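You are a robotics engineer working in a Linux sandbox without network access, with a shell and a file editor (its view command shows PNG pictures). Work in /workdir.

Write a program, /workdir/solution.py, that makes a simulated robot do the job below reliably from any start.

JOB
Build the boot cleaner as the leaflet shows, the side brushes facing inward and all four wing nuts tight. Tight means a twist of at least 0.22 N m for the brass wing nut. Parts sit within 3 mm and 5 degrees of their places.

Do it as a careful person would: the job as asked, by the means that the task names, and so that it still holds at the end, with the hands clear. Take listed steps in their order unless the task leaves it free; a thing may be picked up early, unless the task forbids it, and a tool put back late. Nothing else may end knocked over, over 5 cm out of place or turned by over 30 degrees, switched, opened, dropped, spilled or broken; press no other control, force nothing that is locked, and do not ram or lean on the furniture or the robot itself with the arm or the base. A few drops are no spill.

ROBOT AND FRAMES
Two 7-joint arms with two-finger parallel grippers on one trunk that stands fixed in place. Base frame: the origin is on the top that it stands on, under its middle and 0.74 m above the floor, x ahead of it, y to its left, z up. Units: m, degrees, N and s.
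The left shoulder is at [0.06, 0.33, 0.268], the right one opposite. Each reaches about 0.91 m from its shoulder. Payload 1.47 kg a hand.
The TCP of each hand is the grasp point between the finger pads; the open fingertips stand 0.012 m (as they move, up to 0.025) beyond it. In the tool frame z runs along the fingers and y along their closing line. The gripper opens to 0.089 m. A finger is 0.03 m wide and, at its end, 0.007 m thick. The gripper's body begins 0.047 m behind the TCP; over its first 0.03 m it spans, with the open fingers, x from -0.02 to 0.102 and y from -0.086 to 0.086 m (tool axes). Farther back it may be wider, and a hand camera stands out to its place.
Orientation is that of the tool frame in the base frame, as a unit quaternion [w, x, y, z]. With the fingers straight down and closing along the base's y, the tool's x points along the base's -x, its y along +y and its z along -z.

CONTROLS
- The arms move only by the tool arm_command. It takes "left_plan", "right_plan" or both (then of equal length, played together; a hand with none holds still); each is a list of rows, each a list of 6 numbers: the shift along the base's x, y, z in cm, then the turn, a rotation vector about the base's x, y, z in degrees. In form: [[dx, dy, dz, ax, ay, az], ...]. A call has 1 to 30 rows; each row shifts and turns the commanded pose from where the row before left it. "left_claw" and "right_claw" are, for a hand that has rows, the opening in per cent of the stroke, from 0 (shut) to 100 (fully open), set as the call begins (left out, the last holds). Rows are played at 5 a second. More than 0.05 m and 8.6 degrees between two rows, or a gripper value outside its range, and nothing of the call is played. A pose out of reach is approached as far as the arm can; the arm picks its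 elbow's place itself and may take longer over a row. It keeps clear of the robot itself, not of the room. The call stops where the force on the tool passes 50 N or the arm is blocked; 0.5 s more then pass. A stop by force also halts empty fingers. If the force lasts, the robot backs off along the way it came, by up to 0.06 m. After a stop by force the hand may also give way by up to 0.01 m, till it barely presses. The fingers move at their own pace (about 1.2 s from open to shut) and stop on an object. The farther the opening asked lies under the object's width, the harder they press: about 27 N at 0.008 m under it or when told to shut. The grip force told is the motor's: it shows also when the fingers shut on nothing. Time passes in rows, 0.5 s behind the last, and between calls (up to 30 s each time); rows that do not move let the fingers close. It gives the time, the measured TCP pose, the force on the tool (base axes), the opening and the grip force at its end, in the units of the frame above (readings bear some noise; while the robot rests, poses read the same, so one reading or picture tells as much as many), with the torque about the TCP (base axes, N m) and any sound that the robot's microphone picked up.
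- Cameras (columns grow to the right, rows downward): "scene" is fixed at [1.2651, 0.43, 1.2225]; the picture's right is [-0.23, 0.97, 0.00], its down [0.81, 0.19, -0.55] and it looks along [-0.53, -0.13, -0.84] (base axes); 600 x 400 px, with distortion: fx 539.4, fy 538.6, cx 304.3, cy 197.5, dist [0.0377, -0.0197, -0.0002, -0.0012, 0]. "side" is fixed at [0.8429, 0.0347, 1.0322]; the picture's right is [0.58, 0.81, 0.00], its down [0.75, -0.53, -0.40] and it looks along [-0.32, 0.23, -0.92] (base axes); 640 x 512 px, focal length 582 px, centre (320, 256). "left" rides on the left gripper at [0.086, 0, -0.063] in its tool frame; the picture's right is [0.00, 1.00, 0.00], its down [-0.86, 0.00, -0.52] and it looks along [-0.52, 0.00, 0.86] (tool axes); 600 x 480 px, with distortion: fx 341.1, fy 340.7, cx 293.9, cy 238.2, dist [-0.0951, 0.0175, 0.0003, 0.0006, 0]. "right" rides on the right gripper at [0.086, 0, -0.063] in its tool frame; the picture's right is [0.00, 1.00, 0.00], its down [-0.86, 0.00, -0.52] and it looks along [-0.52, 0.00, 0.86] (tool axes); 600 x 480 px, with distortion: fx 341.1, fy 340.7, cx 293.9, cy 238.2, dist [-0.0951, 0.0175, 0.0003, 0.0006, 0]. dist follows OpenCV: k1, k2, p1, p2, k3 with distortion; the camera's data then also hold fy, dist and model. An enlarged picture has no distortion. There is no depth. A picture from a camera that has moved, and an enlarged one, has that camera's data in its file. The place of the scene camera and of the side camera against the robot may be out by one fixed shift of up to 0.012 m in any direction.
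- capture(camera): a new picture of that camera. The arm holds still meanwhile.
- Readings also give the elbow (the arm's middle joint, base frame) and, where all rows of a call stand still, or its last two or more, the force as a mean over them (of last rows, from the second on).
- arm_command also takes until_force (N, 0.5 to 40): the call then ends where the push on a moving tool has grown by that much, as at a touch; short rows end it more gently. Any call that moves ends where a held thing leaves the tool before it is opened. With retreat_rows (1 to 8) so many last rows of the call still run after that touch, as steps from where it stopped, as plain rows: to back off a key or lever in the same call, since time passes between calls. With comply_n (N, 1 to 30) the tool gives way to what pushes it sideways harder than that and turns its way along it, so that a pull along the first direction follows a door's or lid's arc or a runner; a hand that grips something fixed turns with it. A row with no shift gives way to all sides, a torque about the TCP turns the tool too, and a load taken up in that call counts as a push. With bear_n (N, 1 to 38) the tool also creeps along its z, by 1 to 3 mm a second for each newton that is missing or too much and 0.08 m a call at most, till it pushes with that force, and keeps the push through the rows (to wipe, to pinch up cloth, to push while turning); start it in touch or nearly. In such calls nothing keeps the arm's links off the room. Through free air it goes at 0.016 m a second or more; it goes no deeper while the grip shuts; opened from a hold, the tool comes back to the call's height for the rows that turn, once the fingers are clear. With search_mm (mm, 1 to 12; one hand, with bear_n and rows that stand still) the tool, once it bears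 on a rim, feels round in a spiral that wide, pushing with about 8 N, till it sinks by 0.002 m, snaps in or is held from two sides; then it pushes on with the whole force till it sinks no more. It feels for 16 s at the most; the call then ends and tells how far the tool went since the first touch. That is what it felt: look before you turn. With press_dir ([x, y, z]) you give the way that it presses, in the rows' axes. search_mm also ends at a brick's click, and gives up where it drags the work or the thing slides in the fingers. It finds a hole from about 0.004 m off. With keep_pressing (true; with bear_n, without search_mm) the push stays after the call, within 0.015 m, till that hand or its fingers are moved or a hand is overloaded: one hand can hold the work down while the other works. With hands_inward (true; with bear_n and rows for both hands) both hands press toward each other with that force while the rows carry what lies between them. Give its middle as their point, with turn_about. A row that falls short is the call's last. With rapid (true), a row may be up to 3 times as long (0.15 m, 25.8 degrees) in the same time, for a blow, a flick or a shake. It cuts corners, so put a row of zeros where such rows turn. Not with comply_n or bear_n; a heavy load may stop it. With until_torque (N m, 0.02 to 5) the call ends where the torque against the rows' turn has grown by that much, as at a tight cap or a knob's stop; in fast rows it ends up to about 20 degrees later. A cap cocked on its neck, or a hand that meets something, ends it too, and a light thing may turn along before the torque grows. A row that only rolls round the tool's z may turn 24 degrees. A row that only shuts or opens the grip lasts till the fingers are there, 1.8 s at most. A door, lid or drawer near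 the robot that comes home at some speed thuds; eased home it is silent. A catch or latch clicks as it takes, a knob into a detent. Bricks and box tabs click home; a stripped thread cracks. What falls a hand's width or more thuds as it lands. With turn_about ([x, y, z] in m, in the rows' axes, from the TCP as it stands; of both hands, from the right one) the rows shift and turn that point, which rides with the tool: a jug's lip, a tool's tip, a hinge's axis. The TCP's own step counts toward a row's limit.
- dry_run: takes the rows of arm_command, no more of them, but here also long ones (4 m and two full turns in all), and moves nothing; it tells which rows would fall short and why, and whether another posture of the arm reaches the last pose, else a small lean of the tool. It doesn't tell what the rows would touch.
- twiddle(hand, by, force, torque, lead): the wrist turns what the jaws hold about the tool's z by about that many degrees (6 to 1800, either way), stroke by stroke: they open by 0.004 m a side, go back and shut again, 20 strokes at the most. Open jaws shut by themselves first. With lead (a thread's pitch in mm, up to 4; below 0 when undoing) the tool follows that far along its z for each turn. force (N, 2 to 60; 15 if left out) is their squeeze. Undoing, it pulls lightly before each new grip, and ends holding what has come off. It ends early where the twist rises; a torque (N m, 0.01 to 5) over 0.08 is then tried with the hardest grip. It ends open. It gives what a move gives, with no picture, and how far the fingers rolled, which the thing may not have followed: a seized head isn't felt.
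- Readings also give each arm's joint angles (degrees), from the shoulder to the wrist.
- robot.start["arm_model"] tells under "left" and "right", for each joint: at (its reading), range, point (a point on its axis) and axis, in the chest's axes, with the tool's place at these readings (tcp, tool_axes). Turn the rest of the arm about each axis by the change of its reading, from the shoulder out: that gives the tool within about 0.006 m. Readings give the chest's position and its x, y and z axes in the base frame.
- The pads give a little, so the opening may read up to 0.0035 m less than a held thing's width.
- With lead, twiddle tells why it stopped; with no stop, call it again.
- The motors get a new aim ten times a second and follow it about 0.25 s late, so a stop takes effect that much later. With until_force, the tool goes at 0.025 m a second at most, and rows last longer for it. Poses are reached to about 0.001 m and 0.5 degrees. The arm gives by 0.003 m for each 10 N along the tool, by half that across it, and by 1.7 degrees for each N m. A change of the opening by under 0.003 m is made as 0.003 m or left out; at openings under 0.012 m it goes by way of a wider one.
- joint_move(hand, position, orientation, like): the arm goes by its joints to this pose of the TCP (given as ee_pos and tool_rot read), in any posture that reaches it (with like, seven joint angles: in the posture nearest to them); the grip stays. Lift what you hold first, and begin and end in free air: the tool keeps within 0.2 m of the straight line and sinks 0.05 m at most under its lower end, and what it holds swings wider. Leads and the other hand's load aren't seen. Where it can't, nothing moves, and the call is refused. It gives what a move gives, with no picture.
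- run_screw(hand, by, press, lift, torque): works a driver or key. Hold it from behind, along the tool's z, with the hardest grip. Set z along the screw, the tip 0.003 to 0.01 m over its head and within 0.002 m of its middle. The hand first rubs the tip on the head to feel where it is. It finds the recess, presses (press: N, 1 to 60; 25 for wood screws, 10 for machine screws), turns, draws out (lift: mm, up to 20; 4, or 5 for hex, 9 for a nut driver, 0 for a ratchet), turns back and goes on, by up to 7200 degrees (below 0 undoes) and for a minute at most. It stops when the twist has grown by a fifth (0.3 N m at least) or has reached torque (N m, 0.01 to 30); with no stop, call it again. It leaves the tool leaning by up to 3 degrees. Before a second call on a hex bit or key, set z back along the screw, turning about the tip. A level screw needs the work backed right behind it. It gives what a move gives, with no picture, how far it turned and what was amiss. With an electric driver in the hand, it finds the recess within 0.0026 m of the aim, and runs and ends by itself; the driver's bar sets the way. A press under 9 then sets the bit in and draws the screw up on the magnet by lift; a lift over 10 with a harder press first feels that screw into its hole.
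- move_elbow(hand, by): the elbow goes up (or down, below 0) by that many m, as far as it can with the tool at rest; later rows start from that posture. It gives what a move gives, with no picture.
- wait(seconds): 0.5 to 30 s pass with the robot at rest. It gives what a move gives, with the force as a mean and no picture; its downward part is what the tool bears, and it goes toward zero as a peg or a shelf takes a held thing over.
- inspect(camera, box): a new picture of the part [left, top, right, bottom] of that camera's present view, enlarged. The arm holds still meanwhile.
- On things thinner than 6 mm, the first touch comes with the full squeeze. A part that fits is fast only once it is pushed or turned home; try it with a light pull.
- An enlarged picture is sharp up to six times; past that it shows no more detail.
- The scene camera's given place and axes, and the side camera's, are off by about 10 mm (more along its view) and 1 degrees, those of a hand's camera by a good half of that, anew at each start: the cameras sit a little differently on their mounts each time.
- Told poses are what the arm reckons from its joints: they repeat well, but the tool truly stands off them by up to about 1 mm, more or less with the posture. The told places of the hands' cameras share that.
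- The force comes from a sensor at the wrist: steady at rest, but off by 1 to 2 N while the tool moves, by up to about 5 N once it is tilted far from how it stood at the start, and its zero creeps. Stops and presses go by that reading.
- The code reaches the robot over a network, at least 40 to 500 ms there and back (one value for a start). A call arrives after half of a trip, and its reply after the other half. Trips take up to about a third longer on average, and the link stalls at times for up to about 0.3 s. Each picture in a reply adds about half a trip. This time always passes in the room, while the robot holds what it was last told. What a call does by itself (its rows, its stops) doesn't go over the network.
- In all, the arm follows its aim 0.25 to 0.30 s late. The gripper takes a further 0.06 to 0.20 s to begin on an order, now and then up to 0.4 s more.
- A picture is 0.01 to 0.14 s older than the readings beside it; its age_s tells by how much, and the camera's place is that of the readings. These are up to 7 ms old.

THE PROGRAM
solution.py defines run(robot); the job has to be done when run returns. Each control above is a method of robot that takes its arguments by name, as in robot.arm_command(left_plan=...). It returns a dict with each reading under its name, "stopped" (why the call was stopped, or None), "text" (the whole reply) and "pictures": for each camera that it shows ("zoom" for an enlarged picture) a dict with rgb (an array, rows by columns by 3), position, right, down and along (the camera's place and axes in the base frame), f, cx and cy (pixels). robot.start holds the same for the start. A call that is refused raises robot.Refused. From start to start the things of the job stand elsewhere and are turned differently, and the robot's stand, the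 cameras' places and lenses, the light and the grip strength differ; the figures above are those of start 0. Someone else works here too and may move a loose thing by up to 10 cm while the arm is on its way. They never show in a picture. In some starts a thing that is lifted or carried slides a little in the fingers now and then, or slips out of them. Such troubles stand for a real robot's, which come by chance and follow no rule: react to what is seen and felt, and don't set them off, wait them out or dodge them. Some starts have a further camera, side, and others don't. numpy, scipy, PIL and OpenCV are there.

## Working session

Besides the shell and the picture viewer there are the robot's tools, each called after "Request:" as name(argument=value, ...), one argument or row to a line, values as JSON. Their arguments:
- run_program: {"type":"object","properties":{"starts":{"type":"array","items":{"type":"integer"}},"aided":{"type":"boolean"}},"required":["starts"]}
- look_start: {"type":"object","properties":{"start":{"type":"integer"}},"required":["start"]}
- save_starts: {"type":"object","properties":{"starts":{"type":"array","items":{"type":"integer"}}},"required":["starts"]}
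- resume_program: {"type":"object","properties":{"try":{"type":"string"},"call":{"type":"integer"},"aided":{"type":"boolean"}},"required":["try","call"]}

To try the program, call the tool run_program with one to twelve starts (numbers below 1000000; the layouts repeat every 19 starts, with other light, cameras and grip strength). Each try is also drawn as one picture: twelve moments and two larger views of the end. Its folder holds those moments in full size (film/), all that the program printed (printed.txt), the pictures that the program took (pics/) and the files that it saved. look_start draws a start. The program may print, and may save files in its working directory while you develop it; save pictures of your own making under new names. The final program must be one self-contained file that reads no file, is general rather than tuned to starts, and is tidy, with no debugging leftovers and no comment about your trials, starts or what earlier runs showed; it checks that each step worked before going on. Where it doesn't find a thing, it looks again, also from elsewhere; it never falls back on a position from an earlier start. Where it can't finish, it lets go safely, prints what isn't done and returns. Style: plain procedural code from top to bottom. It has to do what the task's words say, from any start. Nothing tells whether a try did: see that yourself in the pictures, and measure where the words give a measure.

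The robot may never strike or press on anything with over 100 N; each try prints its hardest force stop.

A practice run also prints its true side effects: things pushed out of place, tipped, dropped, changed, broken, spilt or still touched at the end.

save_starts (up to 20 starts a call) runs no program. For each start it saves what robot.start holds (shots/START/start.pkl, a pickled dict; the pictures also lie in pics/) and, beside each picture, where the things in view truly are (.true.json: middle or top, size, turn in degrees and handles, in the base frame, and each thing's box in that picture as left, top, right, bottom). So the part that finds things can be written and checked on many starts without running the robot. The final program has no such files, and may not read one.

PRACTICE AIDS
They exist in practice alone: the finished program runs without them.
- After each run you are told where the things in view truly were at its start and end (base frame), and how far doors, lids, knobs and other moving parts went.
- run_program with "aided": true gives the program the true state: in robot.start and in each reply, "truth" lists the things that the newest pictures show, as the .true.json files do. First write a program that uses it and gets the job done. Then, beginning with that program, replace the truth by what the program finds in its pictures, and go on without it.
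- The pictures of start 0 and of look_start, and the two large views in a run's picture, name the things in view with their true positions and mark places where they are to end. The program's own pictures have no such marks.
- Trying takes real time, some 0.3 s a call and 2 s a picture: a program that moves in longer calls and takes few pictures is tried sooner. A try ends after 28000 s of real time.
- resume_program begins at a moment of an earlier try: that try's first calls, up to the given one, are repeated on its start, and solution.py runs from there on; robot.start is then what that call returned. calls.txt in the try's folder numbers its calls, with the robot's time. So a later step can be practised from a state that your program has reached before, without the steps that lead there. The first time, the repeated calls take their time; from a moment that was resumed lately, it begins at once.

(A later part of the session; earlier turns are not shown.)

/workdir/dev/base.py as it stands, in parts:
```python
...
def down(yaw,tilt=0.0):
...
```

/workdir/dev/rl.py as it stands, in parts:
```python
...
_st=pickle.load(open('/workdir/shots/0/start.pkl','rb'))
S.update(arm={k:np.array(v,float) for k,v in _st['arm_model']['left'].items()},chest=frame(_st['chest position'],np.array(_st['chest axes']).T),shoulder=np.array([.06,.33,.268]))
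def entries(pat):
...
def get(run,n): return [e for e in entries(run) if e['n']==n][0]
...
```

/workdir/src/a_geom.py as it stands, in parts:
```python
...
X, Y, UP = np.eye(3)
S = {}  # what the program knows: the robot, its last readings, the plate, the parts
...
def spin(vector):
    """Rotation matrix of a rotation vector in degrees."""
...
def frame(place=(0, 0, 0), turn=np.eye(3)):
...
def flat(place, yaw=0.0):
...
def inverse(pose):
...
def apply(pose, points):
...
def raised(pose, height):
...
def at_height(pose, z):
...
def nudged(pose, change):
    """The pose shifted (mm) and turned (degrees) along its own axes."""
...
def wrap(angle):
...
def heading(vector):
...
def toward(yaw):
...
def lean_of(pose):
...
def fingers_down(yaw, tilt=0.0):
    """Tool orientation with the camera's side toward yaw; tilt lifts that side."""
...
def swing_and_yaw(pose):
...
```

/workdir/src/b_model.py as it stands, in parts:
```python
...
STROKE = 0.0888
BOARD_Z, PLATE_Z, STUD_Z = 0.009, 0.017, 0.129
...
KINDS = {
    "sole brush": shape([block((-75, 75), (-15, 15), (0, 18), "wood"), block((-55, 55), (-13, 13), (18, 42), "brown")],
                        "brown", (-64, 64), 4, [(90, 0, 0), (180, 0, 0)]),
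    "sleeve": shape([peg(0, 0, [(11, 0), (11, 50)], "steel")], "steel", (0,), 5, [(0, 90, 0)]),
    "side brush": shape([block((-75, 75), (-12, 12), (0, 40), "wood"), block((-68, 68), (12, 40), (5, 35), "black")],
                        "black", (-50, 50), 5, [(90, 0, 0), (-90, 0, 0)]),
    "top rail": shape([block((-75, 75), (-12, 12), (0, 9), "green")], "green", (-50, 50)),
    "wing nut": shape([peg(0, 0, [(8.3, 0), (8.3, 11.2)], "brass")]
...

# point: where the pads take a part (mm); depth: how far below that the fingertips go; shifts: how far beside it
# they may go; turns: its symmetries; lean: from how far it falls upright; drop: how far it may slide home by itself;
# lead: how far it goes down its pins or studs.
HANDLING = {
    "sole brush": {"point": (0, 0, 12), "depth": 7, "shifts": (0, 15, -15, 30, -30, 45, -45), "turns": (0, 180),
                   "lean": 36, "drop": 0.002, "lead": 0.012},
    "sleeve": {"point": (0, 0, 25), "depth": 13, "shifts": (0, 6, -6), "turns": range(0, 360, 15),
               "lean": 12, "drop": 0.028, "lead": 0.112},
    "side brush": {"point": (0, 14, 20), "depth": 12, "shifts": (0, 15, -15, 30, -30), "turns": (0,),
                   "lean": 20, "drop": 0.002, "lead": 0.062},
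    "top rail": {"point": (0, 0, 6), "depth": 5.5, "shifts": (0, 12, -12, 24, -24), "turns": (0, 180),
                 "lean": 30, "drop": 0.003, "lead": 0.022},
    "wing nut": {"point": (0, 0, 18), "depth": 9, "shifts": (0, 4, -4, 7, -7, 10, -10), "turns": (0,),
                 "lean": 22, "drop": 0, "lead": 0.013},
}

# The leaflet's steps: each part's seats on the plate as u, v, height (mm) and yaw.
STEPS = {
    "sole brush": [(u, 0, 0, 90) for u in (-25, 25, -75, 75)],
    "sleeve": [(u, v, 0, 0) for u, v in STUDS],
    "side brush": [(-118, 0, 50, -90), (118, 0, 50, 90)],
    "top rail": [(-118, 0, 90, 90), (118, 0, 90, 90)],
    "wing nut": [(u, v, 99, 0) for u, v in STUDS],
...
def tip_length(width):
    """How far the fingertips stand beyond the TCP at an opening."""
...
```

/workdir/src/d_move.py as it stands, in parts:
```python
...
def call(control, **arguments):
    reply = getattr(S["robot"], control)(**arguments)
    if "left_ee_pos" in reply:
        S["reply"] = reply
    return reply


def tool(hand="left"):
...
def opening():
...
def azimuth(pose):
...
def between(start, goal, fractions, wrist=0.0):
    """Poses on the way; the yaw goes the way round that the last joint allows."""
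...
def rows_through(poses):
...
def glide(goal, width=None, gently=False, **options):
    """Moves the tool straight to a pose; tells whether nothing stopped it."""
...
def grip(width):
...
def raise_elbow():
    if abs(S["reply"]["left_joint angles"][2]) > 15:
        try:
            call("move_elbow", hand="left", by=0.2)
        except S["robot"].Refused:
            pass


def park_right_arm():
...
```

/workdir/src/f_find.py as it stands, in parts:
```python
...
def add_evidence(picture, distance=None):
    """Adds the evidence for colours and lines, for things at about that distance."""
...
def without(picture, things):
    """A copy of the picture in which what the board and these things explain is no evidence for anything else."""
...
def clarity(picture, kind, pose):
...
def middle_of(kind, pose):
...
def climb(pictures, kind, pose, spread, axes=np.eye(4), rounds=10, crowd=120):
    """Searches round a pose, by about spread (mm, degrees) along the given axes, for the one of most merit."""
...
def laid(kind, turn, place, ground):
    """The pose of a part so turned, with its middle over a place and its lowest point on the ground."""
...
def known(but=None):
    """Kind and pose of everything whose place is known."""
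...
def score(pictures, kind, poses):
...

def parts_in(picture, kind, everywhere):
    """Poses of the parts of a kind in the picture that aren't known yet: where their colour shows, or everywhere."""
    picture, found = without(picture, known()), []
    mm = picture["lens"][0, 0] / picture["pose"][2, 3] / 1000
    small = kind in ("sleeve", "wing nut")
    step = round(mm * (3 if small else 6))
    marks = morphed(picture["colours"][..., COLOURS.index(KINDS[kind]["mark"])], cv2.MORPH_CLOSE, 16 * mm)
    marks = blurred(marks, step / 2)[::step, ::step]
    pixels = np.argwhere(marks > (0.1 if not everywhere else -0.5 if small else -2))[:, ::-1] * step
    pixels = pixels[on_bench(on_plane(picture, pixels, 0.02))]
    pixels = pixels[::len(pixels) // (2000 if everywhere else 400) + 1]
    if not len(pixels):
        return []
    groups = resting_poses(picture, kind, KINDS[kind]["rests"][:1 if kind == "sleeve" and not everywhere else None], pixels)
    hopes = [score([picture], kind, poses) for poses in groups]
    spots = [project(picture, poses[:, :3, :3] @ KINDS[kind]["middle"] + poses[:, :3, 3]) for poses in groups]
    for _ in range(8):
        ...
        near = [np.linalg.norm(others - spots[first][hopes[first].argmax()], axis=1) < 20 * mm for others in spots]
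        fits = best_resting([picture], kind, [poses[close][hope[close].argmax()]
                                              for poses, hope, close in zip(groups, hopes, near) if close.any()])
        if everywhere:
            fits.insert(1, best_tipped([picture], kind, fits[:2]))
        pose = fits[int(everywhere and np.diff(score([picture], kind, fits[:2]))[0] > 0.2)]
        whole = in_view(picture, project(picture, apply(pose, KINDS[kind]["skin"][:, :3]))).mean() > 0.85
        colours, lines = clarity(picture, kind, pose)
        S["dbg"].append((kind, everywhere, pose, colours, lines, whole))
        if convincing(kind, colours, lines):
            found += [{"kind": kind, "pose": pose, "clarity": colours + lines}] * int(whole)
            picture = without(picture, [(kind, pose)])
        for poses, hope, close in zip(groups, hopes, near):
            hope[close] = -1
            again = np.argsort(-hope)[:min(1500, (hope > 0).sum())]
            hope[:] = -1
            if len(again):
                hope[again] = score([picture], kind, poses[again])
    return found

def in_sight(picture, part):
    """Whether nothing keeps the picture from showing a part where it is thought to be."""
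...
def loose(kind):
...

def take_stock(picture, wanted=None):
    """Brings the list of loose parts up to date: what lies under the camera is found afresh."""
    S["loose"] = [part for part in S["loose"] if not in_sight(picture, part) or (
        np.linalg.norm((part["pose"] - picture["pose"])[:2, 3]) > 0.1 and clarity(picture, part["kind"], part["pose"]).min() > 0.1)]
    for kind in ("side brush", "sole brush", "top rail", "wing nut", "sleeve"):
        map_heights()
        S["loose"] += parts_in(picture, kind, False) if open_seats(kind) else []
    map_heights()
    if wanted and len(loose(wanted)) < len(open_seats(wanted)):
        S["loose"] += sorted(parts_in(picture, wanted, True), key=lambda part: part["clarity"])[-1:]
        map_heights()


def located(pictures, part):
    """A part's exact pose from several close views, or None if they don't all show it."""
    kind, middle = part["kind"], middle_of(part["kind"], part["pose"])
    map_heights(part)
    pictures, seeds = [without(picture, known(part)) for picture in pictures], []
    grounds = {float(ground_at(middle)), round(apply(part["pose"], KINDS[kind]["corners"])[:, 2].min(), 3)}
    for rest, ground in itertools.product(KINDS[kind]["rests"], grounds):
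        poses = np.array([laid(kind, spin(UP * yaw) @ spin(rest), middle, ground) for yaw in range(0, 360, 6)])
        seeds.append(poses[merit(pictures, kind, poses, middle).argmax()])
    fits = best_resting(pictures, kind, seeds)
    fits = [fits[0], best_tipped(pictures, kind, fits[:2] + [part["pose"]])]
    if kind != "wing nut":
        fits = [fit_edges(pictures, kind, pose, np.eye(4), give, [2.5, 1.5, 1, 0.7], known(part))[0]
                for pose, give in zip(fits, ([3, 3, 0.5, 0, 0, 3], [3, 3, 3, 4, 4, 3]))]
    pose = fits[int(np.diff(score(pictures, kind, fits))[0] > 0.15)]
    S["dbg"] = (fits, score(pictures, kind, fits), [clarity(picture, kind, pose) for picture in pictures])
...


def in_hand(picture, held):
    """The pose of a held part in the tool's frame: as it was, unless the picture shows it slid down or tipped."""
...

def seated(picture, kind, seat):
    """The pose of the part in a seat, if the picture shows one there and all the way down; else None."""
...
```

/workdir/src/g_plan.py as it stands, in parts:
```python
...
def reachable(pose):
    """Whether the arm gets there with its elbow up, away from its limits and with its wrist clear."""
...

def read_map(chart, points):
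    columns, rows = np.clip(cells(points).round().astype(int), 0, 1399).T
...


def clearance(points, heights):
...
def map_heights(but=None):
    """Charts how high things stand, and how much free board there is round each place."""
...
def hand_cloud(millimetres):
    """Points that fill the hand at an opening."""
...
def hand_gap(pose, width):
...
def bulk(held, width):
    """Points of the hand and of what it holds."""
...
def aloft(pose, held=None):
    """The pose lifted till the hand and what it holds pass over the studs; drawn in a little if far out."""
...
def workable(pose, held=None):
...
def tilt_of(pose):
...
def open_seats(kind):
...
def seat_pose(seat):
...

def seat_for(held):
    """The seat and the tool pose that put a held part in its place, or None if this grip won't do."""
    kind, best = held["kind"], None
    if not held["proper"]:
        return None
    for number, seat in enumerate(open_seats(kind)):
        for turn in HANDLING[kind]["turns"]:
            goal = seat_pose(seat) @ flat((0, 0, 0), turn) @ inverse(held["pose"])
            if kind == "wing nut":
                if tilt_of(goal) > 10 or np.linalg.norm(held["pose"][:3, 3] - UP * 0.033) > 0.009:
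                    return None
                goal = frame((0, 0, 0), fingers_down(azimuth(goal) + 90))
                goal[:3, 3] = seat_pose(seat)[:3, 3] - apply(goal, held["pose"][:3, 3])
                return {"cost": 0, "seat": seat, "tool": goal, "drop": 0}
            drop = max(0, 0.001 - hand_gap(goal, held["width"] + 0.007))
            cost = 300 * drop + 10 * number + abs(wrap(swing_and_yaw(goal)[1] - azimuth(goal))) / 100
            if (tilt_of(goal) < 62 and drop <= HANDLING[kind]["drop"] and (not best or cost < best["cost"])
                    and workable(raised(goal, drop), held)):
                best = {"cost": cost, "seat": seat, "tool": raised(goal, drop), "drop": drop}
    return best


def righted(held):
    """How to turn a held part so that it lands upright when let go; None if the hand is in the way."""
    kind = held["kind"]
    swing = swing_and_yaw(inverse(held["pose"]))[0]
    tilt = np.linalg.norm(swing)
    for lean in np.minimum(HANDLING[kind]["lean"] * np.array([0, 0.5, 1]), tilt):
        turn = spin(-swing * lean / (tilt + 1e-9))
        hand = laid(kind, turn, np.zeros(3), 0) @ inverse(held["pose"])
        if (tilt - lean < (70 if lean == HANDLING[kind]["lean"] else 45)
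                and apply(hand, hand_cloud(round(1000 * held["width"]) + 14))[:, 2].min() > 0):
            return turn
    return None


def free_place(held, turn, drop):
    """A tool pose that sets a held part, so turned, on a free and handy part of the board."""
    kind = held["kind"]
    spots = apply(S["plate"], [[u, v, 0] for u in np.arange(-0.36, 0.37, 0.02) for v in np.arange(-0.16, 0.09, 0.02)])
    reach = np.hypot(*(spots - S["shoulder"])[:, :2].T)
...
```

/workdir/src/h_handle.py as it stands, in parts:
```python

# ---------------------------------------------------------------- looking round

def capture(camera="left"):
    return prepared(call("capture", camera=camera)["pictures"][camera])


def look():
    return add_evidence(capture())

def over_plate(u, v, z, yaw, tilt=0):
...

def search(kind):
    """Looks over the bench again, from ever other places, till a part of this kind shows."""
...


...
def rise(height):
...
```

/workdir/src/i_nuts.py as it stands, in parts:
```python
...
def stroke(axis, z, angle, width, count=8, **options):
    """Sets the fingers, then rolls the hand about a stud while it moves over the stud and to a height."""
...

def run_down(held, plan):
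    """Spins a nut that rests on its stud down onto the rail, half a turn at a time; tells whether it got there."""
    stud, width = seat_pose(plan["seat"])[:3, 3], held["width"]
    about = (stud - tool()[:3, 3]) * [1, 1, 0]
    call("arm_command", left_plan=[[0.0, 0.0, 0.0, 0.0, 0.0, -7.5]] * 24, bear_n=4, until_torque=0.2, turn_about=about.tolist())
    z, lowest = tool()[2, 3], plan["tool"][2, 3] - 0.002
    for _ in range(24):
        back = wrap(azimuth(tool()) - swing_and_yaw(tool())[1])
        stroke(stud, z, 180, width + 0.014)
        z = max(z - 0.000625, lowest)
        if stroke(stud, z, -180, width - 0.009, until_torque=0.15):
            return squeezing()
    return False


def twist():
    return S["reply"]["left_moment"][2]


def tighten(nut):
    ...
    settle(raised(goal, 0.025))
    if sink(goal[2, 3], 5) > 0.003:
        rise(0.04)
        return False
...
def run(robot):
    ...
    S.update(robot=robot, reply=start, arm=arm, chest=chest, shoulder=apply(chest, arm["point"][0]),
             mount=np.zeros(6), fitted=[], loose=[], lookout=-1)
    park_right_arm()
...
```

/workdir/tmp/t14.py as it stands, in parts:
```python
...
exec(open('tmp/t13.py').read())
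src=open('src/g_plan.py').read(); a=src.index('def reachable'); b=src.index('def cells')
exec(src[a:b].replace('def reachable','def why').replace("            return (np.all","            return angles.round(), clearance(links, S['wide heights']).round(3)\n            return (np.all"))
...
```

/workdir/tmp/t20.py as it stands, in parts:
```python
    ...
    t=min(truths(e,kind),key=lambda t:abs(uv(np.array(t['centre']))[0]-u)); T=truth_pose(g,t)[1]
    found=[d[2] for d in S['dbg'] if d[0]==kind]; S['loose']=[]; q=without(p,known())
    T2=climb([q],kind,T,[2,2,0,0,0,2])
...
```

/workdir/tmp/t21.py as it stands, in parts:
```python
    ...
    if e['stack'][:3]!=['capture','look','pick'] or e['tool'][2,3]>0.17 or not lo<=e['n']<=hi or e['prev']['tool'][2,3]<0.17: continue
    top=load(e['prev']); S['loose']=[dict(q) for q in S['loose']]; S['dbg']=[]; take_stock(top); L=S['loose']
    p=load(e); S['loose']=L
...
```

View /workdir/tmp/a.png

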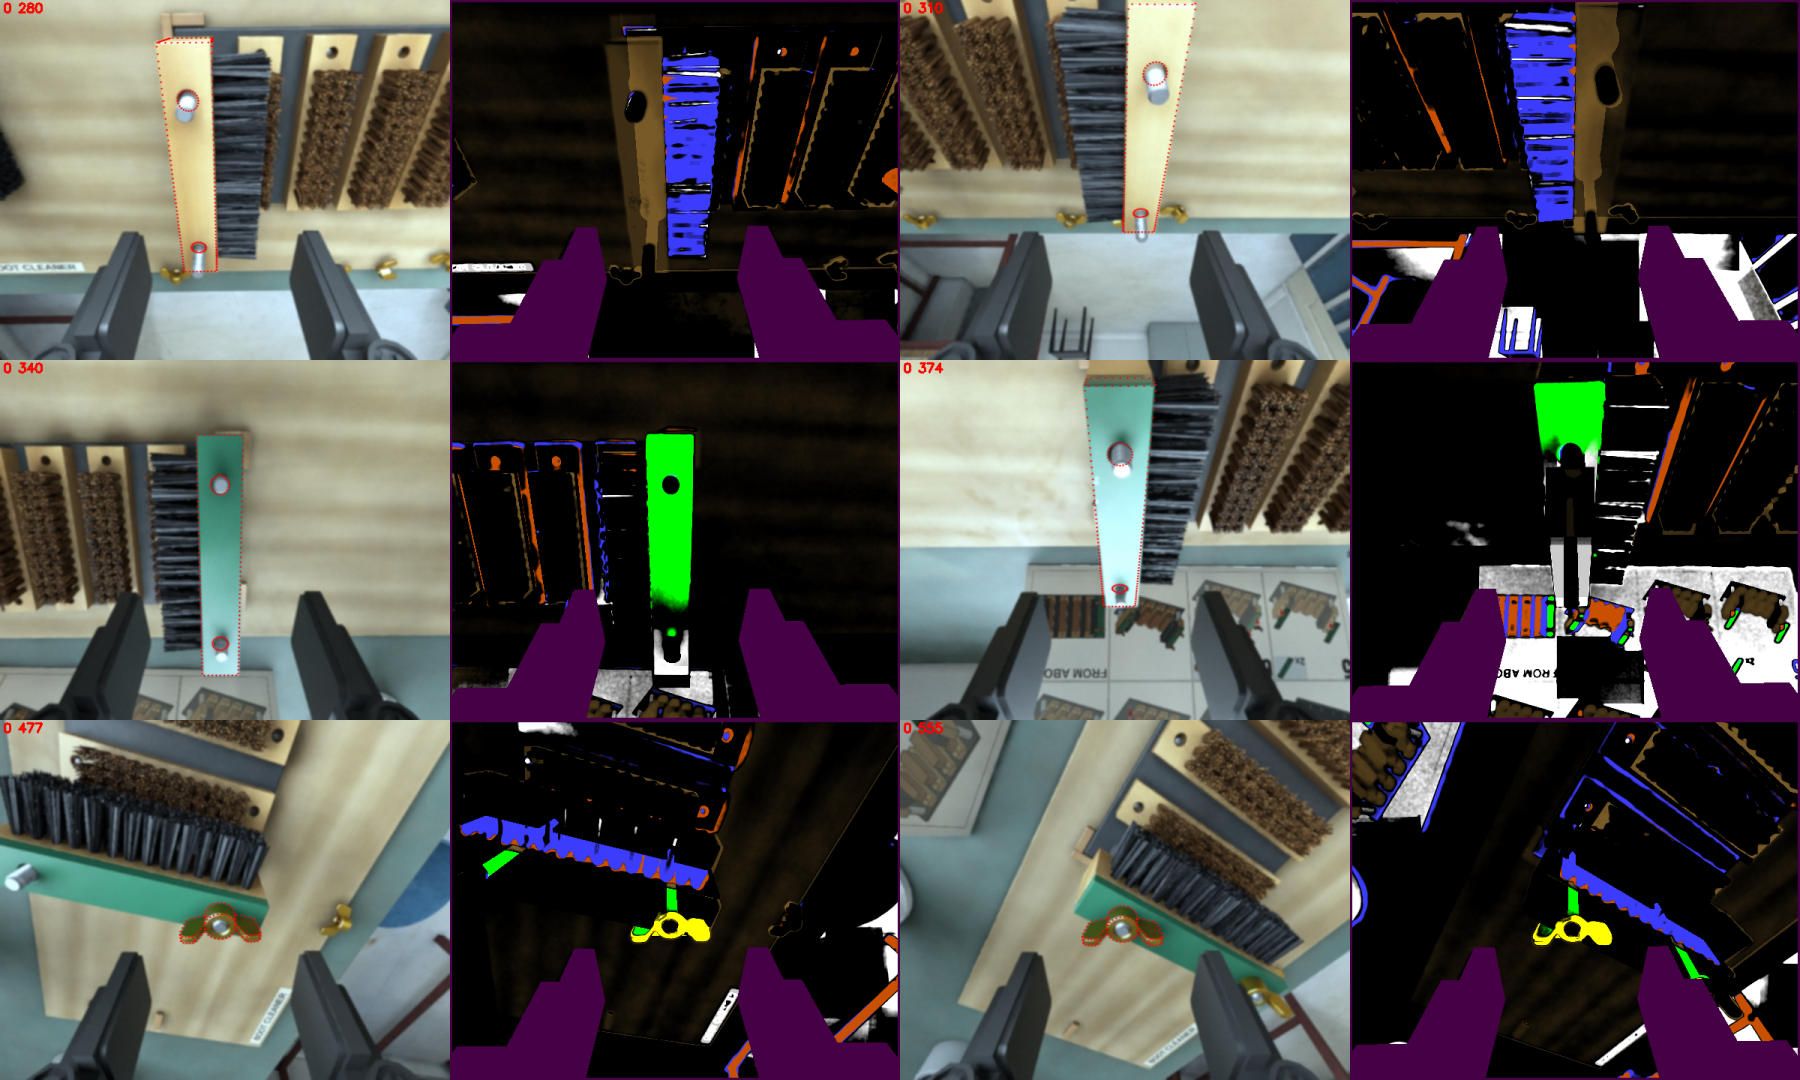

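```bash
cd /workdir && python - <<'E'
# ---------- model
p='src/b_model.py'; s=open(p).read()
a=s.index('# point: where the pads'); b=s.index("# The leaflet's steps")
s=s[:a]+'''# point: where the pads take a part (mm); depth: how far below that the fingertips go; shifts: how far beside it
# they may go; turns: its symmetries; leans: at which it falls upright when let go, and past 80 onto its side;
# drop: how far it may slide home by itself; lead: how far it goes down its pins or studs.
HANDLING = {
    "sole brush": {"point": (0, 0, 12), "depth": 7, "shifts": (0, 15, -15, 30, -30, 45, -45), "turns": (0, 180),
                   "leans": (0, 28, 34, 130, 140), "drop": 0.002, "lead": 0.012},
    "sleeve": {"point": (0, 0, 25), "depth": 13, "shifts": (0, 6, -6, 12, -12), "turns": range(0, 360, 15),
               "leans": (0, 6, 12), "drop": 0.028, "lead": 0.112},
    "side brush": {"point": (0, 14, 20), "depth": 12, "shifts": (0, 15, -15, 30, -30, 45, -45), "turns": (0,),
                   "leans": (0, 25, 33), "drop": 0.002, "lead": 0.062},
    "top rail": {"point": (0, 0, 6), "depth": 5.5, "shifts": (0, 12, -12, 24, -24), "turns": (0, 180),
                 "leans": (0, 40, 50), "drop": 0.003, "lead": 0.022},
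    "wing nut": {"point": (0, 0, 18), "depth": 9, "shifts": (0, 4, -4, 7, -7, 10, -10), "turns": (0,),
                 "leans": (0, 11, 22, 88), "drop": 0, "lead": 0.013},
}
SMALL = ("sleeve", "wing nut")
REVERSIBLE = ("sleeve", "side brush", "top rail")

'''+s[b:]
s=s.replace('''"green", (-50, 50)),''','''"green", (-50, 50), 5, [(90, 0, 0)]),''')
open(p,'w').write(s)

# ---------- finder
p='src/f_find.py'; s=open(p).read()
s=s.replace('''    small = kind in ("sleeve", "wing nut")
    step = round(mm * (3 if small else 6))''','''    step = round(mm * (3 if kind in SMALL else 6))''').replace("-0.5 if small else","-0.5 if kind in SMALL else")
s=s.replace('''            found += [{"kind": kind, "pose": pose, "clarity": colours + lines}] * int(whole)
''','''            if whole and count_near(S["doubts"], middle_of(kind, pose)) < 2:
                found.append({"kind": kind, "pose": pose, "clarity": colours + lines})
''')
s=s.replace('''def parts_in(''','''def count_near(places, place):
    return sum(np.linalg.norm(other - place) < 0.02 for other in places)


def parts_in(''')
a=s.index('def take_stock('); b=s.index('def located(')
s=s[:a]+'''def missing(kind):
    return len(loose(kind)) < len(open_seats(kind))


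def forget(part):
    S["loose"] = [other for other in S["loose"] if other is not part]
    map_heights()


def take_stock(picture, wanted=None):
    """Brings the lists of parts up to date: what lies under the camera is found afresh, a wanted kind in any pose."""
    S["loose"] = [part for part in S["loose"] if not in_sight(picture, part) or (
        np.linalg.norm((part["pose"] - picture["pose"])[:2, 3]) > 0.1 and clarity(picture, part["kind"], part["pose"]).min() > 0.1)]
    if wanted and missing(wanted):
        for seat in open_seats(wanted):
            check_seat(picture, wanted, seat)
    for kind in ("side brush", "sole brush", "top rail", "wing nut", "sleeve"):
        map_heights()
        S["loose"] += parts_in(picture, kind, False) if open_seats(kind) else []
    map_heights()
    if wanted and missing(wanted):
        S["loose"] += sorted(parts_in(picture, wanted, True), key=lambda part: part["clarity"])[-1:]
        map_heights()


'''+s[b:]
a=s.index('def seated(')
s=s[:a]+'''def check_seat(picture, kind, seat):
    """Counts a seat as filled if the picture shows a part in it, and all the way down."""
    pictures, nut = [without(picture, known())], kind == "wing nut"
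    poses = np.array([seat_pose(seat) @ flat((0, 0, 0), yaw) for yaw in range(0, 180 if nut else 1, 10)])
    pose = poses[score(pictures, kind, poses).argmax()]
    seen = climb(pictures, kind, pose, [0.3, 0.3, 0.3, 0, 0, 3 * nut], rounds=4)
    stuck = [nudged(pose, [0, 0, lift, 0, tip * min(lift, 8), 0])
             for lift in np.arange(6, 1000 * HANDLING[kind]["lead"] + 1, 1.5) for tip in (0, -0.8, 0.8)]
    scores = score(pictures, kind, [seen, *stuck])
    S["dbg2"] = (clarity(pictures[0], kind, seen), scores[0] - scores[1:].max())
    if scores[0] > max(0.7, scores[1:].max()) and clarity(pictures[0], kind, seen)[1] > 0.25:
        S["fitted"].append({"kind": kind, "seat": seat, "pose": flat(pose[:3, 3], heading(seen[:3, 0])) if nut else pose})
        map_heights()
'''
s=s.replace('        S["dbg"].append((kind, everywhere, pose, colours, lines, whole))\n','        S.get("dbg0", []).append((kind, everywhere, pose, colours, lines, whole))\n')
open(p,'w').write(s)

# ---------- planner
p='src/g_plan.py'; s=open(p).read()
a=s.index('def seat_for(')
s=s[:a]+'''def seat_for(held):
    """The seat and the tool pose that put a held part in its place, or None if this grip won't do."""
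    kind = held["kind"]
    if not held["proper"]:
        return None
    for seat in sorted(open_seats(kind), key=lambda seat: (abs(seat[0]), np.linalg.norm((seat_pose(seat) - held["tool"])[:3, 3]))):
        plans = []
        for turn in HANDLING[kind]["turns"]:
            goal = seat_pose(seat) @ flat((0, 0, 0), turn) @ inverse(held["pose"])
            if kind == "wing nut":
                if tilt_of(goal) > 10 or np.linalg.norm(held["pose"][:3, 3] - UP * 0.033) > 0.009:
                    return None
                goal = frame((0, 0, 0), fingers_down(azimuth(goal) + 90))
                goal[:3, 3] = seat_pose(seat)[:3, 3] - apply(goal, held["pose"][:3, 3])
                return {"cost": 0, "seat": seat, "tool": goal, "drop": 0}
            if tilt_of(goal) > 62:
                return None
            drop = max(0, 0.001 - hand_gap(goal, held["width"] + 0.007))
            cost = 300 * drop + abs(wrap(swing_and_yaw(goal)[1] - azimuth(goal))) / 100
            plans.append({"cost": cost, "seat": seat, "tool": raised(goal, drop), "drop": drop})
        for plan in sorted(plans, key=lambda plan: plan["cost"]):
            if plan["drop"] <= HANDLING[kind]["drop"] and workable(plan["tool"], held):
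                return plan
    return None


def spare_at(hand):
    """How far the fingers open to let go: only a little where one of them lies under the part."""
    return 0.014 if abs(hand[2, 1]) < 0.45 else 0.006


def rightings(held):
    """The turns in which a held part, let go on the board, comes to stand or at least nearer to it; the best first."""
    kind, lay, turns = held["kind"], lean_of(held["tool"] @ held["pose"]), []
    if kind in SMALL and not held["proper"]:
        return []
    for lean, side in itertools.product(HANDLING[kind]["leans"], (1, -1)):
        turn = spin(side * lean * (held["pose"][1, :3] if kind in SMALL else X))
        hand = laid(kind, turn, np.zeros(3), 0) @ inverse(held["pose"])
        if ((lean == 0 or lean < lay - 20) and tilt_of(hand) < (50 if lean < 12 else 70)
                and apply(hand, hand_cloud(round(1000 * (held["width"] + spare_at(hand)))))[:, 2].min() > -0.002 * (kind not in SMALL)):
            turns.append(turn)
    return turns


def free_place(held, turn, drop):
    """A tool pose that sets a held part, so turned, on a free and handy part of the board."""
    kind = held["kind"]
    spots = apply(S["plate"], [[u, v, 0] for u in np.arange(-0.36, 0.37, 0.02) for v in np.arange(-0.16, 0.09, 0.02)])
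    reach = np.hypot(*(spots - S["shoulder"])[:, :2].T)
    merits = (np.minimum(read_map(S["room"], spots), 0.055) - 0.3 * np.maximum(np.abs(reach - 0.53) - 0.1, 0)
              - 0.02 * np.linalg.norm(spots - tool()[:3, 3], axis=1))
    outline = np.vstack([piece["edges"][::3, :3] for piece in KINDS[kind]["solids"]])
    lying_nut = kind == "wing nut" and lean_of(turn) > 45
    for margin, spot in itertools.product((0.024, 0.014), spots[np.argsort(-merits)[:80]]):
        parts = [laid(kind, spin(UP * yaw) @ turn, spot, BOARD_Z) for yaw in range(0, 360, 15)]
        facing = [heading(part[:3, 2]) if lying_nut else swing_and_yaw(part @ inverse(held["pose"]))[1] for part in parts]
        for number in np.argsort(np.abs(wrap(np.array(facing) - azimuth(parts[0])))):
            if read_map(S["room"], apply(parts[number], outline)).min() > margin:
                goal = parts[number] @ inverse(held["pose"])
                lift = max(0, -hand_gap(goal, held["width"] + spare_at(goal)))
                if lift <= drop and workable(raised(goal, lift), held):
                    return raised(goal, lift)
    return None


def grip_choices(kind, pose):
    """Ways of holding the hand to a part, the plainest first: cost, yaw, pitch, roll, shift."""
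    if kind == "sleeve" and lean_of(pose) < 45:
        yaws = [(heading(S["plate"][:3, 0]) + turn, 0) for turn in range(0, 360, 15)]
    else:
        along = heading(pose[:3, 1]) + 90 if kind == "wing nut" else heading(pose[:3, 2 * (kind == "sleeve")])
        yaws = [(along + turn, 90 - abs(turn % 180 - 90)) for turn in range(0, 360, 15 if kind in SMALL else 180)]
    rolls = (0,) if kind in SMALL else (0, 8, -8, 14, -14, 17, -17, 23, -23)
    choices = itertools.product(yaws, (0, 15, -15, 30, -30, 45, -45), rolls, HANDLING[kind]["shifts"])
    return sorted((abs(pitch) / 4 + abs(roll) + abs(shift) / 3 + min(askew, 105 - askew) / 3 * (askew > 0)
                   + (wrap(yaw - azimuth(pose)) / 80) ** 2, yaw, pitch, roll, shift / 1000)
                  for (yaw, askew), pitch, roll, shift in choices)


def grip_on(kind, pose, yaw, pitch, roll, shift):
    """The grip with the hand so turned and as deep as there is room for; None if it would not hold."""
    handling, middle = HANDLING[kind], middle_of(kind, pose)
    turn = spin(toward(yaw) * roll) @ fingers_down(yaw, pitch)
    if kind in REVERSIBLE and pose[:3, 2] @ turn[:, 2] > 0:
        pose = frame(middle) @ frame((0, 0, 0), spin(180 * pose[:3, 1])) @ frame(-middle) @ pose
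    points = apply(pose, np.vstack([piece["edges"][:, :3] for piece in KINDS[kind]["solids"]]))
    across, closing = points @ turn[:, 1], np.abs(turn[:, 1] @ pose[:3, :3])
    width = np.ptp(across)
    if width > 0.07:
        return None
    proper = closing[2] < 0.1 if kind == "sleeve" else closing[1] > (0.97 if kind == "wing nut" else 0.995)
    usual = proper and lean_of(pose) < 45
    spot = apply(pose, np.array(handling["point"]) / 1000) if usual or proper and kind in SMALL else middle
    tips = apply(frame((0, 0, 0), turn), [[x, y, 0] for x in (-0.015, 0.015) for y in (-width / 2, width / 2)])
    depth = (handling["depth"] / 1000 if usual else 0.014) + tips[:, 2].min()
    hand = frame(spot + toward(yaw) * shift + turn[:, 2] * (depth / -turn[2, 2] - tip_length(width)), turn)
    hand[:3, 3] += turn[:, 1] * ((across.min() + across.max()) / 2 - hand[:3, 3] @ turn[:, 1])
    options = []
    for extra, spare in ((0, 0.014), (3, 0.008), (30, 0.004)):
        lift = max(0, 0.002 - hand_gap(hand, width + spare) + tip_length(width) - tip_length(width + spare))
        options.append((extra + 1500 * lift, lift, spare))
    cost, lift, spare = min(options)
    hand = raised(hand, lift)
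    local = apply(inverse(hand), points)
    padded = local[(np.abs(local[:, 0]) < 0.0125) & (local[:, 2] < tip_length(width) - 0.002), 1]
    if len(padded) < 4 or np.ptp(padded) < 0.6 * width:
        return None
    bare = max(0, max(padded.min() - local[:, 1].min(), local[:, 1].max() - padded.max()) - 0.001 - abs(roll) / 4000)
    hand = hand @ frame(Y * (padded.min() + padded.max()) / 2 * (bare == 0))
    return {"kind": kind, "cost": cost + 12000 * bare, "tool": hand, "pose": inverse(hand) @ pose, "width": np.ptp(padded),
            "opening": width + spare, "proper": proper and bare < 0.001}


def squared(held):
    """The pose of a part in the hand once the pads have turned it flat against them and centred it."""
    pose, kind = held["pose"], held["kind"]
    middle, turn = middle_of(kind, pose), np.zeros(3)
    if kind == "sleeve":
        turn = np.cross(Y, pose[:3, 2]) * pose[1, 2] * held["proper"]
    elif held["proper"] or kind != "wing nut":
        number = 1 if held["proper"] else 1 + np.argmax(
            np.abs(pose[1, 1:3]) - 30 * np.abs(np.ptp(KINDS[kind]["corners"], axis=0)[1:] - held["width"]))
        turn = np.cross(pose[:3, number], Y) * np.sign(pose[1, number])
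        turn *= np.arcsin(min(np.linalg.norm(turn), 1)) / (np.linalg.norm(turn) + 1e-9)
    return frame(middle * [1, 0, 1], spin(np.degrees(turn))) @ frame(-middle) @ pose


def choose_grip(kind, pose):
    """The best grip: one that leads straight to the seat, else one that rights the part, else one that fetches it."""
    map_heights()
    best, least, lying = None, 500, lean_of(pose) > 45
    floor = 60 * (lying and kind != "sleeve")
    for cost, *choice in grip_choices(kind, pose):
        if cost + floor >= least:
            break
        held = grip_on(kind, pose, *choice)
        if not held:
            continue
        cost += held["cost"] + 40 * sum(np.linalg.norm((other - held["tool"]) * [1, 1, 1, 25]) < 0.25 for other in S["misses"])
        if cost + (floor if held["proper"] else 60) >= least or not workable(held["tool"]):
            continue
        plan, turns = seat_for(held), rightings(dict(held, pose=squared(held))) if lying else []
        cost += plan["cost"] if plan else 60 + lean_of(turns[0]) / 3 if turns else 200
        if cost < least:
            best, least = held, cost
    return best


def view_of(point, aside=0):
    """A pose from which the camera looks down on a point, or on it from one side."""
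    for turn, back, tilt in itertools.product((aside, -aside), (0.06, 0.03, 0.09, 0, 0.12, -0.03, 0.16), (20, 10, 30, 0, 40)):
        yaw = azimuth(frame(point)) + turn
        pose = frame([*(point - (back - 0.07 * bool(aside)) * toward(yaw))[:2], 0.19], fingers_down(yaw, tilt - 20 * bool(aside)))
        if reachable(pose):
            return pose
    return None
'''
s=s.replace("def read_map","def read_map")
open(p,'w').write(s)

# ---------- handling
p='src/h_handle.py'; s=open(p).read()
a=s.index('def search(')
s=s[:a]+'''def search(kind, near):
    """Looks round a place, then over the whole bench, for a missing part; returns it if it lies loose."""
    S["searches"] += 1
    before = [middle_of(kind, part["pose"]) for part in loose(kind)]
    views = [over_plate(u, v, z, yaw + (0, 30, -30)[S["searches"] % 3], tilt) for u, v, z, yaw, tilt in LOOKOUTS]
    views = [view_of(near), view_of(near, 70)] + sorted(views, key=lambda view: np.linalg.norm(view[:2, 3] - near[:2]))
    for view in views:
        if view is not None and reachable(view) and travel(view, width=STROKE):
            take_stock(look(), kind)
            if not missing(kind):
                return next((part for part in loose(kind) if not count_near(before, middle_of(kind, part["pose"]))), None)
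    S["doubts"] = []
    return None


# ---------------------------------------------------------------- carrying

def travel(goal, held=None, width=None):
    """Takes the hand to a pose: up, across over whatever stands between, and down."""
    points = bulk(held, max(opening(), width or 0))
    start, over = aloft(tool(), held), aloft(goal, held)
    heights = np.maximum(S["wide heights"], 0.05)
    way = between(start, over, np.linspace(0, 1, 40), S["reply"]["left_joint angles"][6])
    level = max(pose[2, 3] - clearance(apply(pose, points), heights) for pose in way) + (0.03 if held else 0.02)
    if tool()[2, 3] < level - 0.005 and not glide(at_height(start, level), gently=bool(held)):
        return False
    if not glide(at_height(over, max(level, goal[2, 3])), width, gently=bool(held)):
        return False
    raise_elbow()
    return lower(goal, held)


def lower(goal, held=None, force=6):
    """Goes down to a pose, briskly through free air and by feel near things; tells whether nothing was met."""
    margin = (0.025 if held else 0.012) - clearance(apply(goal, bulk(held, opening())), S["wide heights"])
    free = raised(goal, max(margin, 0))
    if tool()[2, 3] > free[2, 3] + 0.003 or margin <= 0:
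        if not glide(free):
            return False
    return margin <= 0 or glide(goal, until_force=force)


def settle(goal):
    """Trims the tool's place sideways till the readings agree with a pose."""
    for _ in range(3):
        error = (goal - tool())[:2, 3]
        if np.linalg.norm(error) < 0.0004:
            return
        glide(frame([*(-0.25 * error), 0]) @ goal)


def sink(goal, force, rock=0.0):
    """Goes straight down toward a pose, rocking if asked, till the tool is held up; returns how far above it stays."""
    for _ in range(6):
        before = tool()[2, 3]
        count = int(abs(before - goal[2, 3]) / (0.002 if rock else 0.045)) + 1
        way = [frame([*goal[:2, 3], z], spin(rock * toward(90 * n) * (n < count)) @ goal[:3, :3])
               for n, z in enumerate(np.linspace(before, goal[2, 3], count + 1))][:31]
        rows = rows_through([tool() if rock else way[0]] + way[1:])
        stopped = call("arm_command", left_plan=rows, until_force=force)["stopped"]
        if not stopped and count <= 30 or before - tool()[2, 3] < 0.001:
            break
    return tool()[2, 3] - goal[2, 3]


def squeezing():
    return S["reply"]["left_gripper_force"] > 8 and opening() > 0.003


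def still_held(held):
    """Looks at the part in the hand and corrects where it sits; tells whether it is still there."""
    if squeezing() and held["proper"]:
        held["pose"] = in_hand(add_evidence(capture(), 0.11), held)
    return squeezing()


def above_grip(held):
    """The pose over a grip from which the part is looked at once more."""
    lowest = apply(held["tool"], hand_cloud(round(1000 * held["opening"])))[:, 2].min()
    top = apply(held["tool"] @ held["pose"], KINDS[held["kind"]]["corners"])[:, 2].max()
    return raised(held["tool"], max(0.066, top + 0.02) - lowest)


def approach(part):
    """Finds a part afresh from above, then from close by; returns it, and its grip with the hand over it."""
    kind, middle = part["kind"], middle_of(part["kind"], part["pose"])
    view = view_of(middle)
    if view is None or not travel(view, width=STROKE):
        return part, None
    views = [look()]
    take_stock(views[0], kind)
    part = min(loose(kind), key=lambda other: np.linalg.norm(middle_of(kind, other["pose"]) - middle), default=None)
    if not part or np.linalg.norm((middle_of(kind, part["pose"]) - middle)[:2]) > 0.04:
        return None, None
    while True:
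        held = choose_grip(kind, part["pose"])
        stand = above_grip(held) if held else view_of(middle, 70)
        if stand is None or not held and len(views) > 1:
            return part, None
        near = len(views) > 1 and np.linalg.norm((stand - tool()) * [1, 1, 1, 15]) < 0.3
        if not (glide(stand, held["opening"], until_force=15) if near else travel(stand, width=held and held["opening"])):
            return part, None
        if near or len(views) > 2:
            return part, held
        views.append(look())
        pose = located(views, part)
        if pose is None:
            S["doubts"].append(middle_of(kind, part["pose"]))
            forget(part)
            return None, None
        part["pose"] = pose


def take(part, held):
    """Goes down, closes the fingers on a part and lifts it; tells whether it came along."""
    lower(held["tool"])
    if tool()[2, 3] < held["tool"][2, 3] + 0.003:
        grip(held["width"] - 0.009)
        if not held["proper"]:
            grip(opening() - 0.009 if squeezing() else 0.004)
        if squeezing():
            held["proper"] &= abs(opening() - held["width"]) < 0.004
            held.update(tool=tool(), pose=inverse(tool()) @ part["pose"] @ held["twin"], width=opening())
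            held["pose"] = squared(held)
            if glide(raised(tool(), 0.012), until_force=20) and squeezing():
                forget(part)
                return True
        grip(held["opening"])
    S["misses"].append(held["tool"])
    glide(above_grip(held))
    return False


def put_down(held):
    """Sets a held part on a free part of the board, upright or nearer to it if the grip allows; returns the part."""
    kind = held["kind"]
    turns = [(turn, 0.004) for turn in rightings(held)] + [((held["tool"] @ held["pose"])[:3, :3], 0.012)]
    places = (free_place(held, turn, drop) for turn, drop in turns)
    place = next((place for place in places if place is not None), held["tool"])
    for _ in range(2):
        if squeezing() and travel(raised(place, 0.035), held):
            break
    if not squeezing():
        return None
    sink(at_height(tool(), place[2, 3] - 0.008), 3)
    part = {"kind": kind, "pose": tool() @ held["pose"]}
    grip(held["width"] + spare_at(tool()))
    if abs(tool()[2, 1]) > 0.45:
        glide(tool() @ frame(-0.04 * UP))
    glide(raised(tool(), 0.05), gently=True)
    S["loose"].append(part)
    map_heights()
    return part


# ---------------------------------------------------------------- putting parts in their seats

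def offer(held):
    """Lowers a held part onto its pins or studs; returns the plan that got it there, or None."""
    kind, lead = held["kind"], HANDLING[held["kind"]]["lead"]
    shifts = [0 * X, 0 * X] + [0.0016 * toward(yaw) for yaw in (0, 180, 90, 270)]
    for _ in range(9):
        plan, before = shifts and squeezing() and seat_for(held), held["pose"]
        if not plan:
            break
        ready = frame(shifts[0]) @ raised(plan["tool"], lead - plan["drop"] + 0.005)
        if not travel(raised(ready, 0.025), held) or not still_held(held) or held["pose"] is not before:
            continue
        if lower(ready, held):
            settle(ready)
        goal = frame(shifts.pop(0)) @ raised(plan["tool"], -0.003)
        left = sink(goal, 4) - 0.003 + plan["drop"]
        if squeezing() and left < lead - (0.0015 if kind == "wing nut" else 0.005):
            if kind != "wing nut" and left - plan["drop"] > 0.001:
                sink(goal, 15, rock=1.0)
            return plan
        glide(raised(tool(), 0.01))
    return None


def fit(held):
    """Puts a held part in its seat or, failing that, down on the board; returns the part if it lies loose again."""
    kind, plan = held["kind"], offer(held)
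    if not plan:
        return put_down(held) if squeezing() else None
    if kind == "wing nut":
        run_down(held, plan)
    grip(held["width"] + (0.014 if kind == "wing nut" else 0.007))
    glide(aloft(tool()))
    glide(tool(), 0.06)
    check_seat(look(), kind, plan["seat"])
    return None


def fill_seats(kind):
    """Fills every open seat of a kind, looking for parts that have gone astray; tells whether it did."""
    part, tried, place = None, [], S["plate"][:3, 3]
    for _ in range(12 + 5 * len(STEPS[kind])):
        if missing(kind) and not part:
            part = search(kind, place)
        if not open_seats(kind):
            break
        part = part or min(loose(kind), default=None, key=lambda other: (
            count_near(tried, middle_of(kind, other["pose"])), np.linalg.norm((other["pose"] - S["plate"])[:3, 3])))
        if not part:
            continue
        place = middle_of(kind, part["pose"])
        part, held = approach(part)
        if held and take(part, held):
            part = fit(held)
            place = tool()[:3, 3]
        else:
            tried.append(place)
            part = None
    return not open_seats(kind)


def carry_out(kind):
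    """One step of the leaflet, with a look at its parts in their seats before the next; tells whether it is done."""
    if not fill_seats(kind):
        return False
    travel(over_plate(0, -0.03, 0.26, -90, 20), width=STROKE)
    picture = look()
    for part in [part for part in S["fitted"] if part["kind"] == kind and in_sight(picture, part)]:
        S["fitted"] = [other for other in S["fitted"] if other is not part]
        check_seat(picture, kind, part["seat"])
    return fill_seats(kind)
'''
s=s.replace('''# ---------------------------------------------------------------- looking round

''','''# ---------------------------------------------------------------- looking round

# Places to look from when a part is missing: u, v and height, then the hand's yaw and tilt against the plate.
LOOKOUTS = ([(u, -0.06, 0.28, -90, 20) for u in (-0.27, 0, 0.26)] + [(u, 0.02, 0.24, -45, 20) for u in (0.28, 0.05, -0.2)]
            + [(u, -0.1, 0.22, -90, 25) for u in (-0.36, -0.18, 0, 0.18)] + [(u, 0, 0.22, 45, 0) for u in (0.25, 0, -0.25)])


''')
open(p,'w').write(s)
p='src/g_plan.py'; s=open(p).read()
s=s.replace('''    if kind in REVERSIBLE and pose[:3, 2] @ turn[:, 2] > 0:
        pose = frame(middle) @ frame((0, 0, 0), spin(180 * pose[:3, 1])) @ frame(-middle) @ pose
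''','''    flip = 180 * (kind in REVERSIBLE and pose[:3, 2] @ turn[:, 2] > 0)
    pose = pose @ frame(KINDS[kind]["middle"], spin(Y * flip)) @ frame(-KINDS[kind]["middle"])
''')
open(p,'w').write(s)
p='src/h_handle.py'; s=open(p).read()
s=s.replace('''pose=inverse(tool()) @ part["pose"] @ held["twin"]''','''pose=inverse(tool()) @ held["tool"] @ held["pose"]''')
open(p,'w').write(s)

# ---------- moves, nuts
p='src/d_move.py'; s=open(p).read()
s=s.replace('''    reply = getattr(S["robot"], control)(**arguments)
''','''    try:
        reply = getattr(S["robot"], control)(**arguments)
    except S["robot"].Refused:
        return {"stopped": "refused"}
''').replace('''        try:
            call("move_elbow", hand="left", by=0.2)
        except S["robot"].Refused:
            pass
''','''        call("move_elbow", hand="left", by=0.2)
''')
open(p,'w').write(s)
p='src/i_nuts.py'; s=open(p).read()
a=s.index('def run_down('); b=s.index('def twist(')
s=s[:a]+'''def run_down(held, plan):
    """Spins a nut that rests on its stud down onto the rail, half a turn at a time."""
    stud, width = seat_pose(plan["seat"])[:3, 3], held["width"]
    about, first = (stud - tool()[:3, 3]) * [1, 1, 0], swing_and_yaw(tool())[1]
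    stopped = call("arm_command", left_plan=[[0.0, 0.0, 0.0, 0.0, 0.0, -7.5]] * 24, bear_n=4, until_torque=0.2,
                   turn_about=about.tolist())["stopped"]
    z, lowest = tool()[2, 3], plan["tool"][2, 3] - 0.002
    for _ in range(36):
        back = 90 + wrap(first - swing_and_yaw(tool())[1] - 90)
        stroke(stud, z, back, width - 0.009 if stopped else width + 0.014, 9 if back > 185 else 8)
        z = max(z - 0.000625 * (not stopped), lowest)
        stopped = stroke(stud, z, -180, width - 0.009, until_torque=0.15)
        if stopped and z < lowest + 0.007 or not squeezing():
            return


'''+s[b:]
s=s.replace("if sink(goal[2, 3], 5) > 0.003:\n        rise(0.04)","if sink(goal, 5) > 0.003:\n        glide(raised(tool(), 0.04))").replace("    rise(0.04)","    glide(raised(tool(), 0.04))")
s=s.replace("fitted=[], loose=[], lookout=-1)","fitted=[], loose=[], doubts=[], misses=[], searches=-1)")
open(p,'w').write(s)
E
sed -i "s/^S.update(arm=/S.update(doubts=[],misses=[],searches=-1,arm=/" dev/rl.py; sed -i "s/S\['dbg'\]=\[\]/S['dbg0']=[]/; s/in S\['dbg'\]/in S['dbg0']/g" tmp/t18.py tmp/t19.py tmp/t20.py tmp/t21.py; cat tmp/t12.py; grep -n "def \|Refused" src/i_nuts.py
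```

```text
import sys,time; sys.path.insert(0,'/workdir/dev')
from data import *
from lay import layout
exec(source('abcdefg')); g=globals(); np.set_printoptions(precision=2,suppress=True,linewidth=200)
st=pickle.load(open('shots/0/start.pkl','rb'))
S.update(arm={k:np.array(v,float) for k,v in st['arm_model']['left'].items()},chest=frame(st['chest position'],np.array(st['chest axes']).T),shoulder=np.array([.06,.33,.268]),reply=st)
def desc(h):
    R=h['tool']; roll=np.degrees(np.arcsin(R[2,1])); pitch=np.degrees(np.arcsin(R[2,0])); return f"p{pitch:.0f}"+(f"r{roll:.0f}" if abs(roll)>1 else '')
for s in map(int,sys.argv[1:] or range(19)):
    T,c,a,u,v=layout(s); S['plate']=flat([*c,PLATE_Z],a); S['fitted']=[]; t0=time.time(); o=f'{s}'
    S['loose']=[dict(zip(('kind','pose'),truth_pose(g,t))) for t in T]
    for kind,seats in STEPS.items():
        S['seats']=[S['plate']@flat(np.array(x[:3])/1000,x[3]) for x in seats]; o+=' |'
        for it in range(14):
            P=sorted([p for p in S['loose'] if p['kind']==kind],key=lambda p:np.linalg.norm(p['pose'][:3,3]-S['plate'][:3,3]))
            if not P: break
            for p in P:
                h=choose_grip(kind,p['pose'])
                if h: break
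                o+=' X'
            if not h: o+=' STUCK'; S['loose']=[q for q in S['loose'] if q['kind']!=kind]; break
            S['loose']=[q for q in S['loose'] if q is not p]; map_heights(); pl=seat_for(h); d=desc(h).replace('p-0','p0'); d='' if d=='p0' else d
            if pl: S['seats']=[x for x in S['seats'] if x is not pl['seat']]; S['fitted'].append((kind,pl['seat'])); o+=f" D{d}"+(f"/{pl['drop']*1e3:.0f}" if pl['drop']>0.0005 else ''); continue
            r=righted(h) if h['proper'] else None; f=free_place(h,r,0.002) if r is not None else None
            if f: o+=f" R{d}>{tilt_of(f[0]):.0f}"; S['loose'].append(dict(kind=kind,pose=laid(kind,spin(UP*heading(f[1][:3,1]))@spin(UP*-90),f[1][:3,3],BOARD_Z))); continue
            f=free_place(h,h['lay'],0.01)
            if not f: o+=' NOPLACE'; break
            o+=f" F{d}"; S['loose'].append(dict(kind=kind,pose=laid(kind,f[1][:3,:3],middle_of(kind,f[1]),BOARD_Z)))
    print(o,round(time.time()-t0))
5:def stroke(axis, z, angle, width, count=8, **options):
12:def run_down(held, plan):
28:def twist():
32:def tighten(nut):
57:def build():
70:def run(robot):
```

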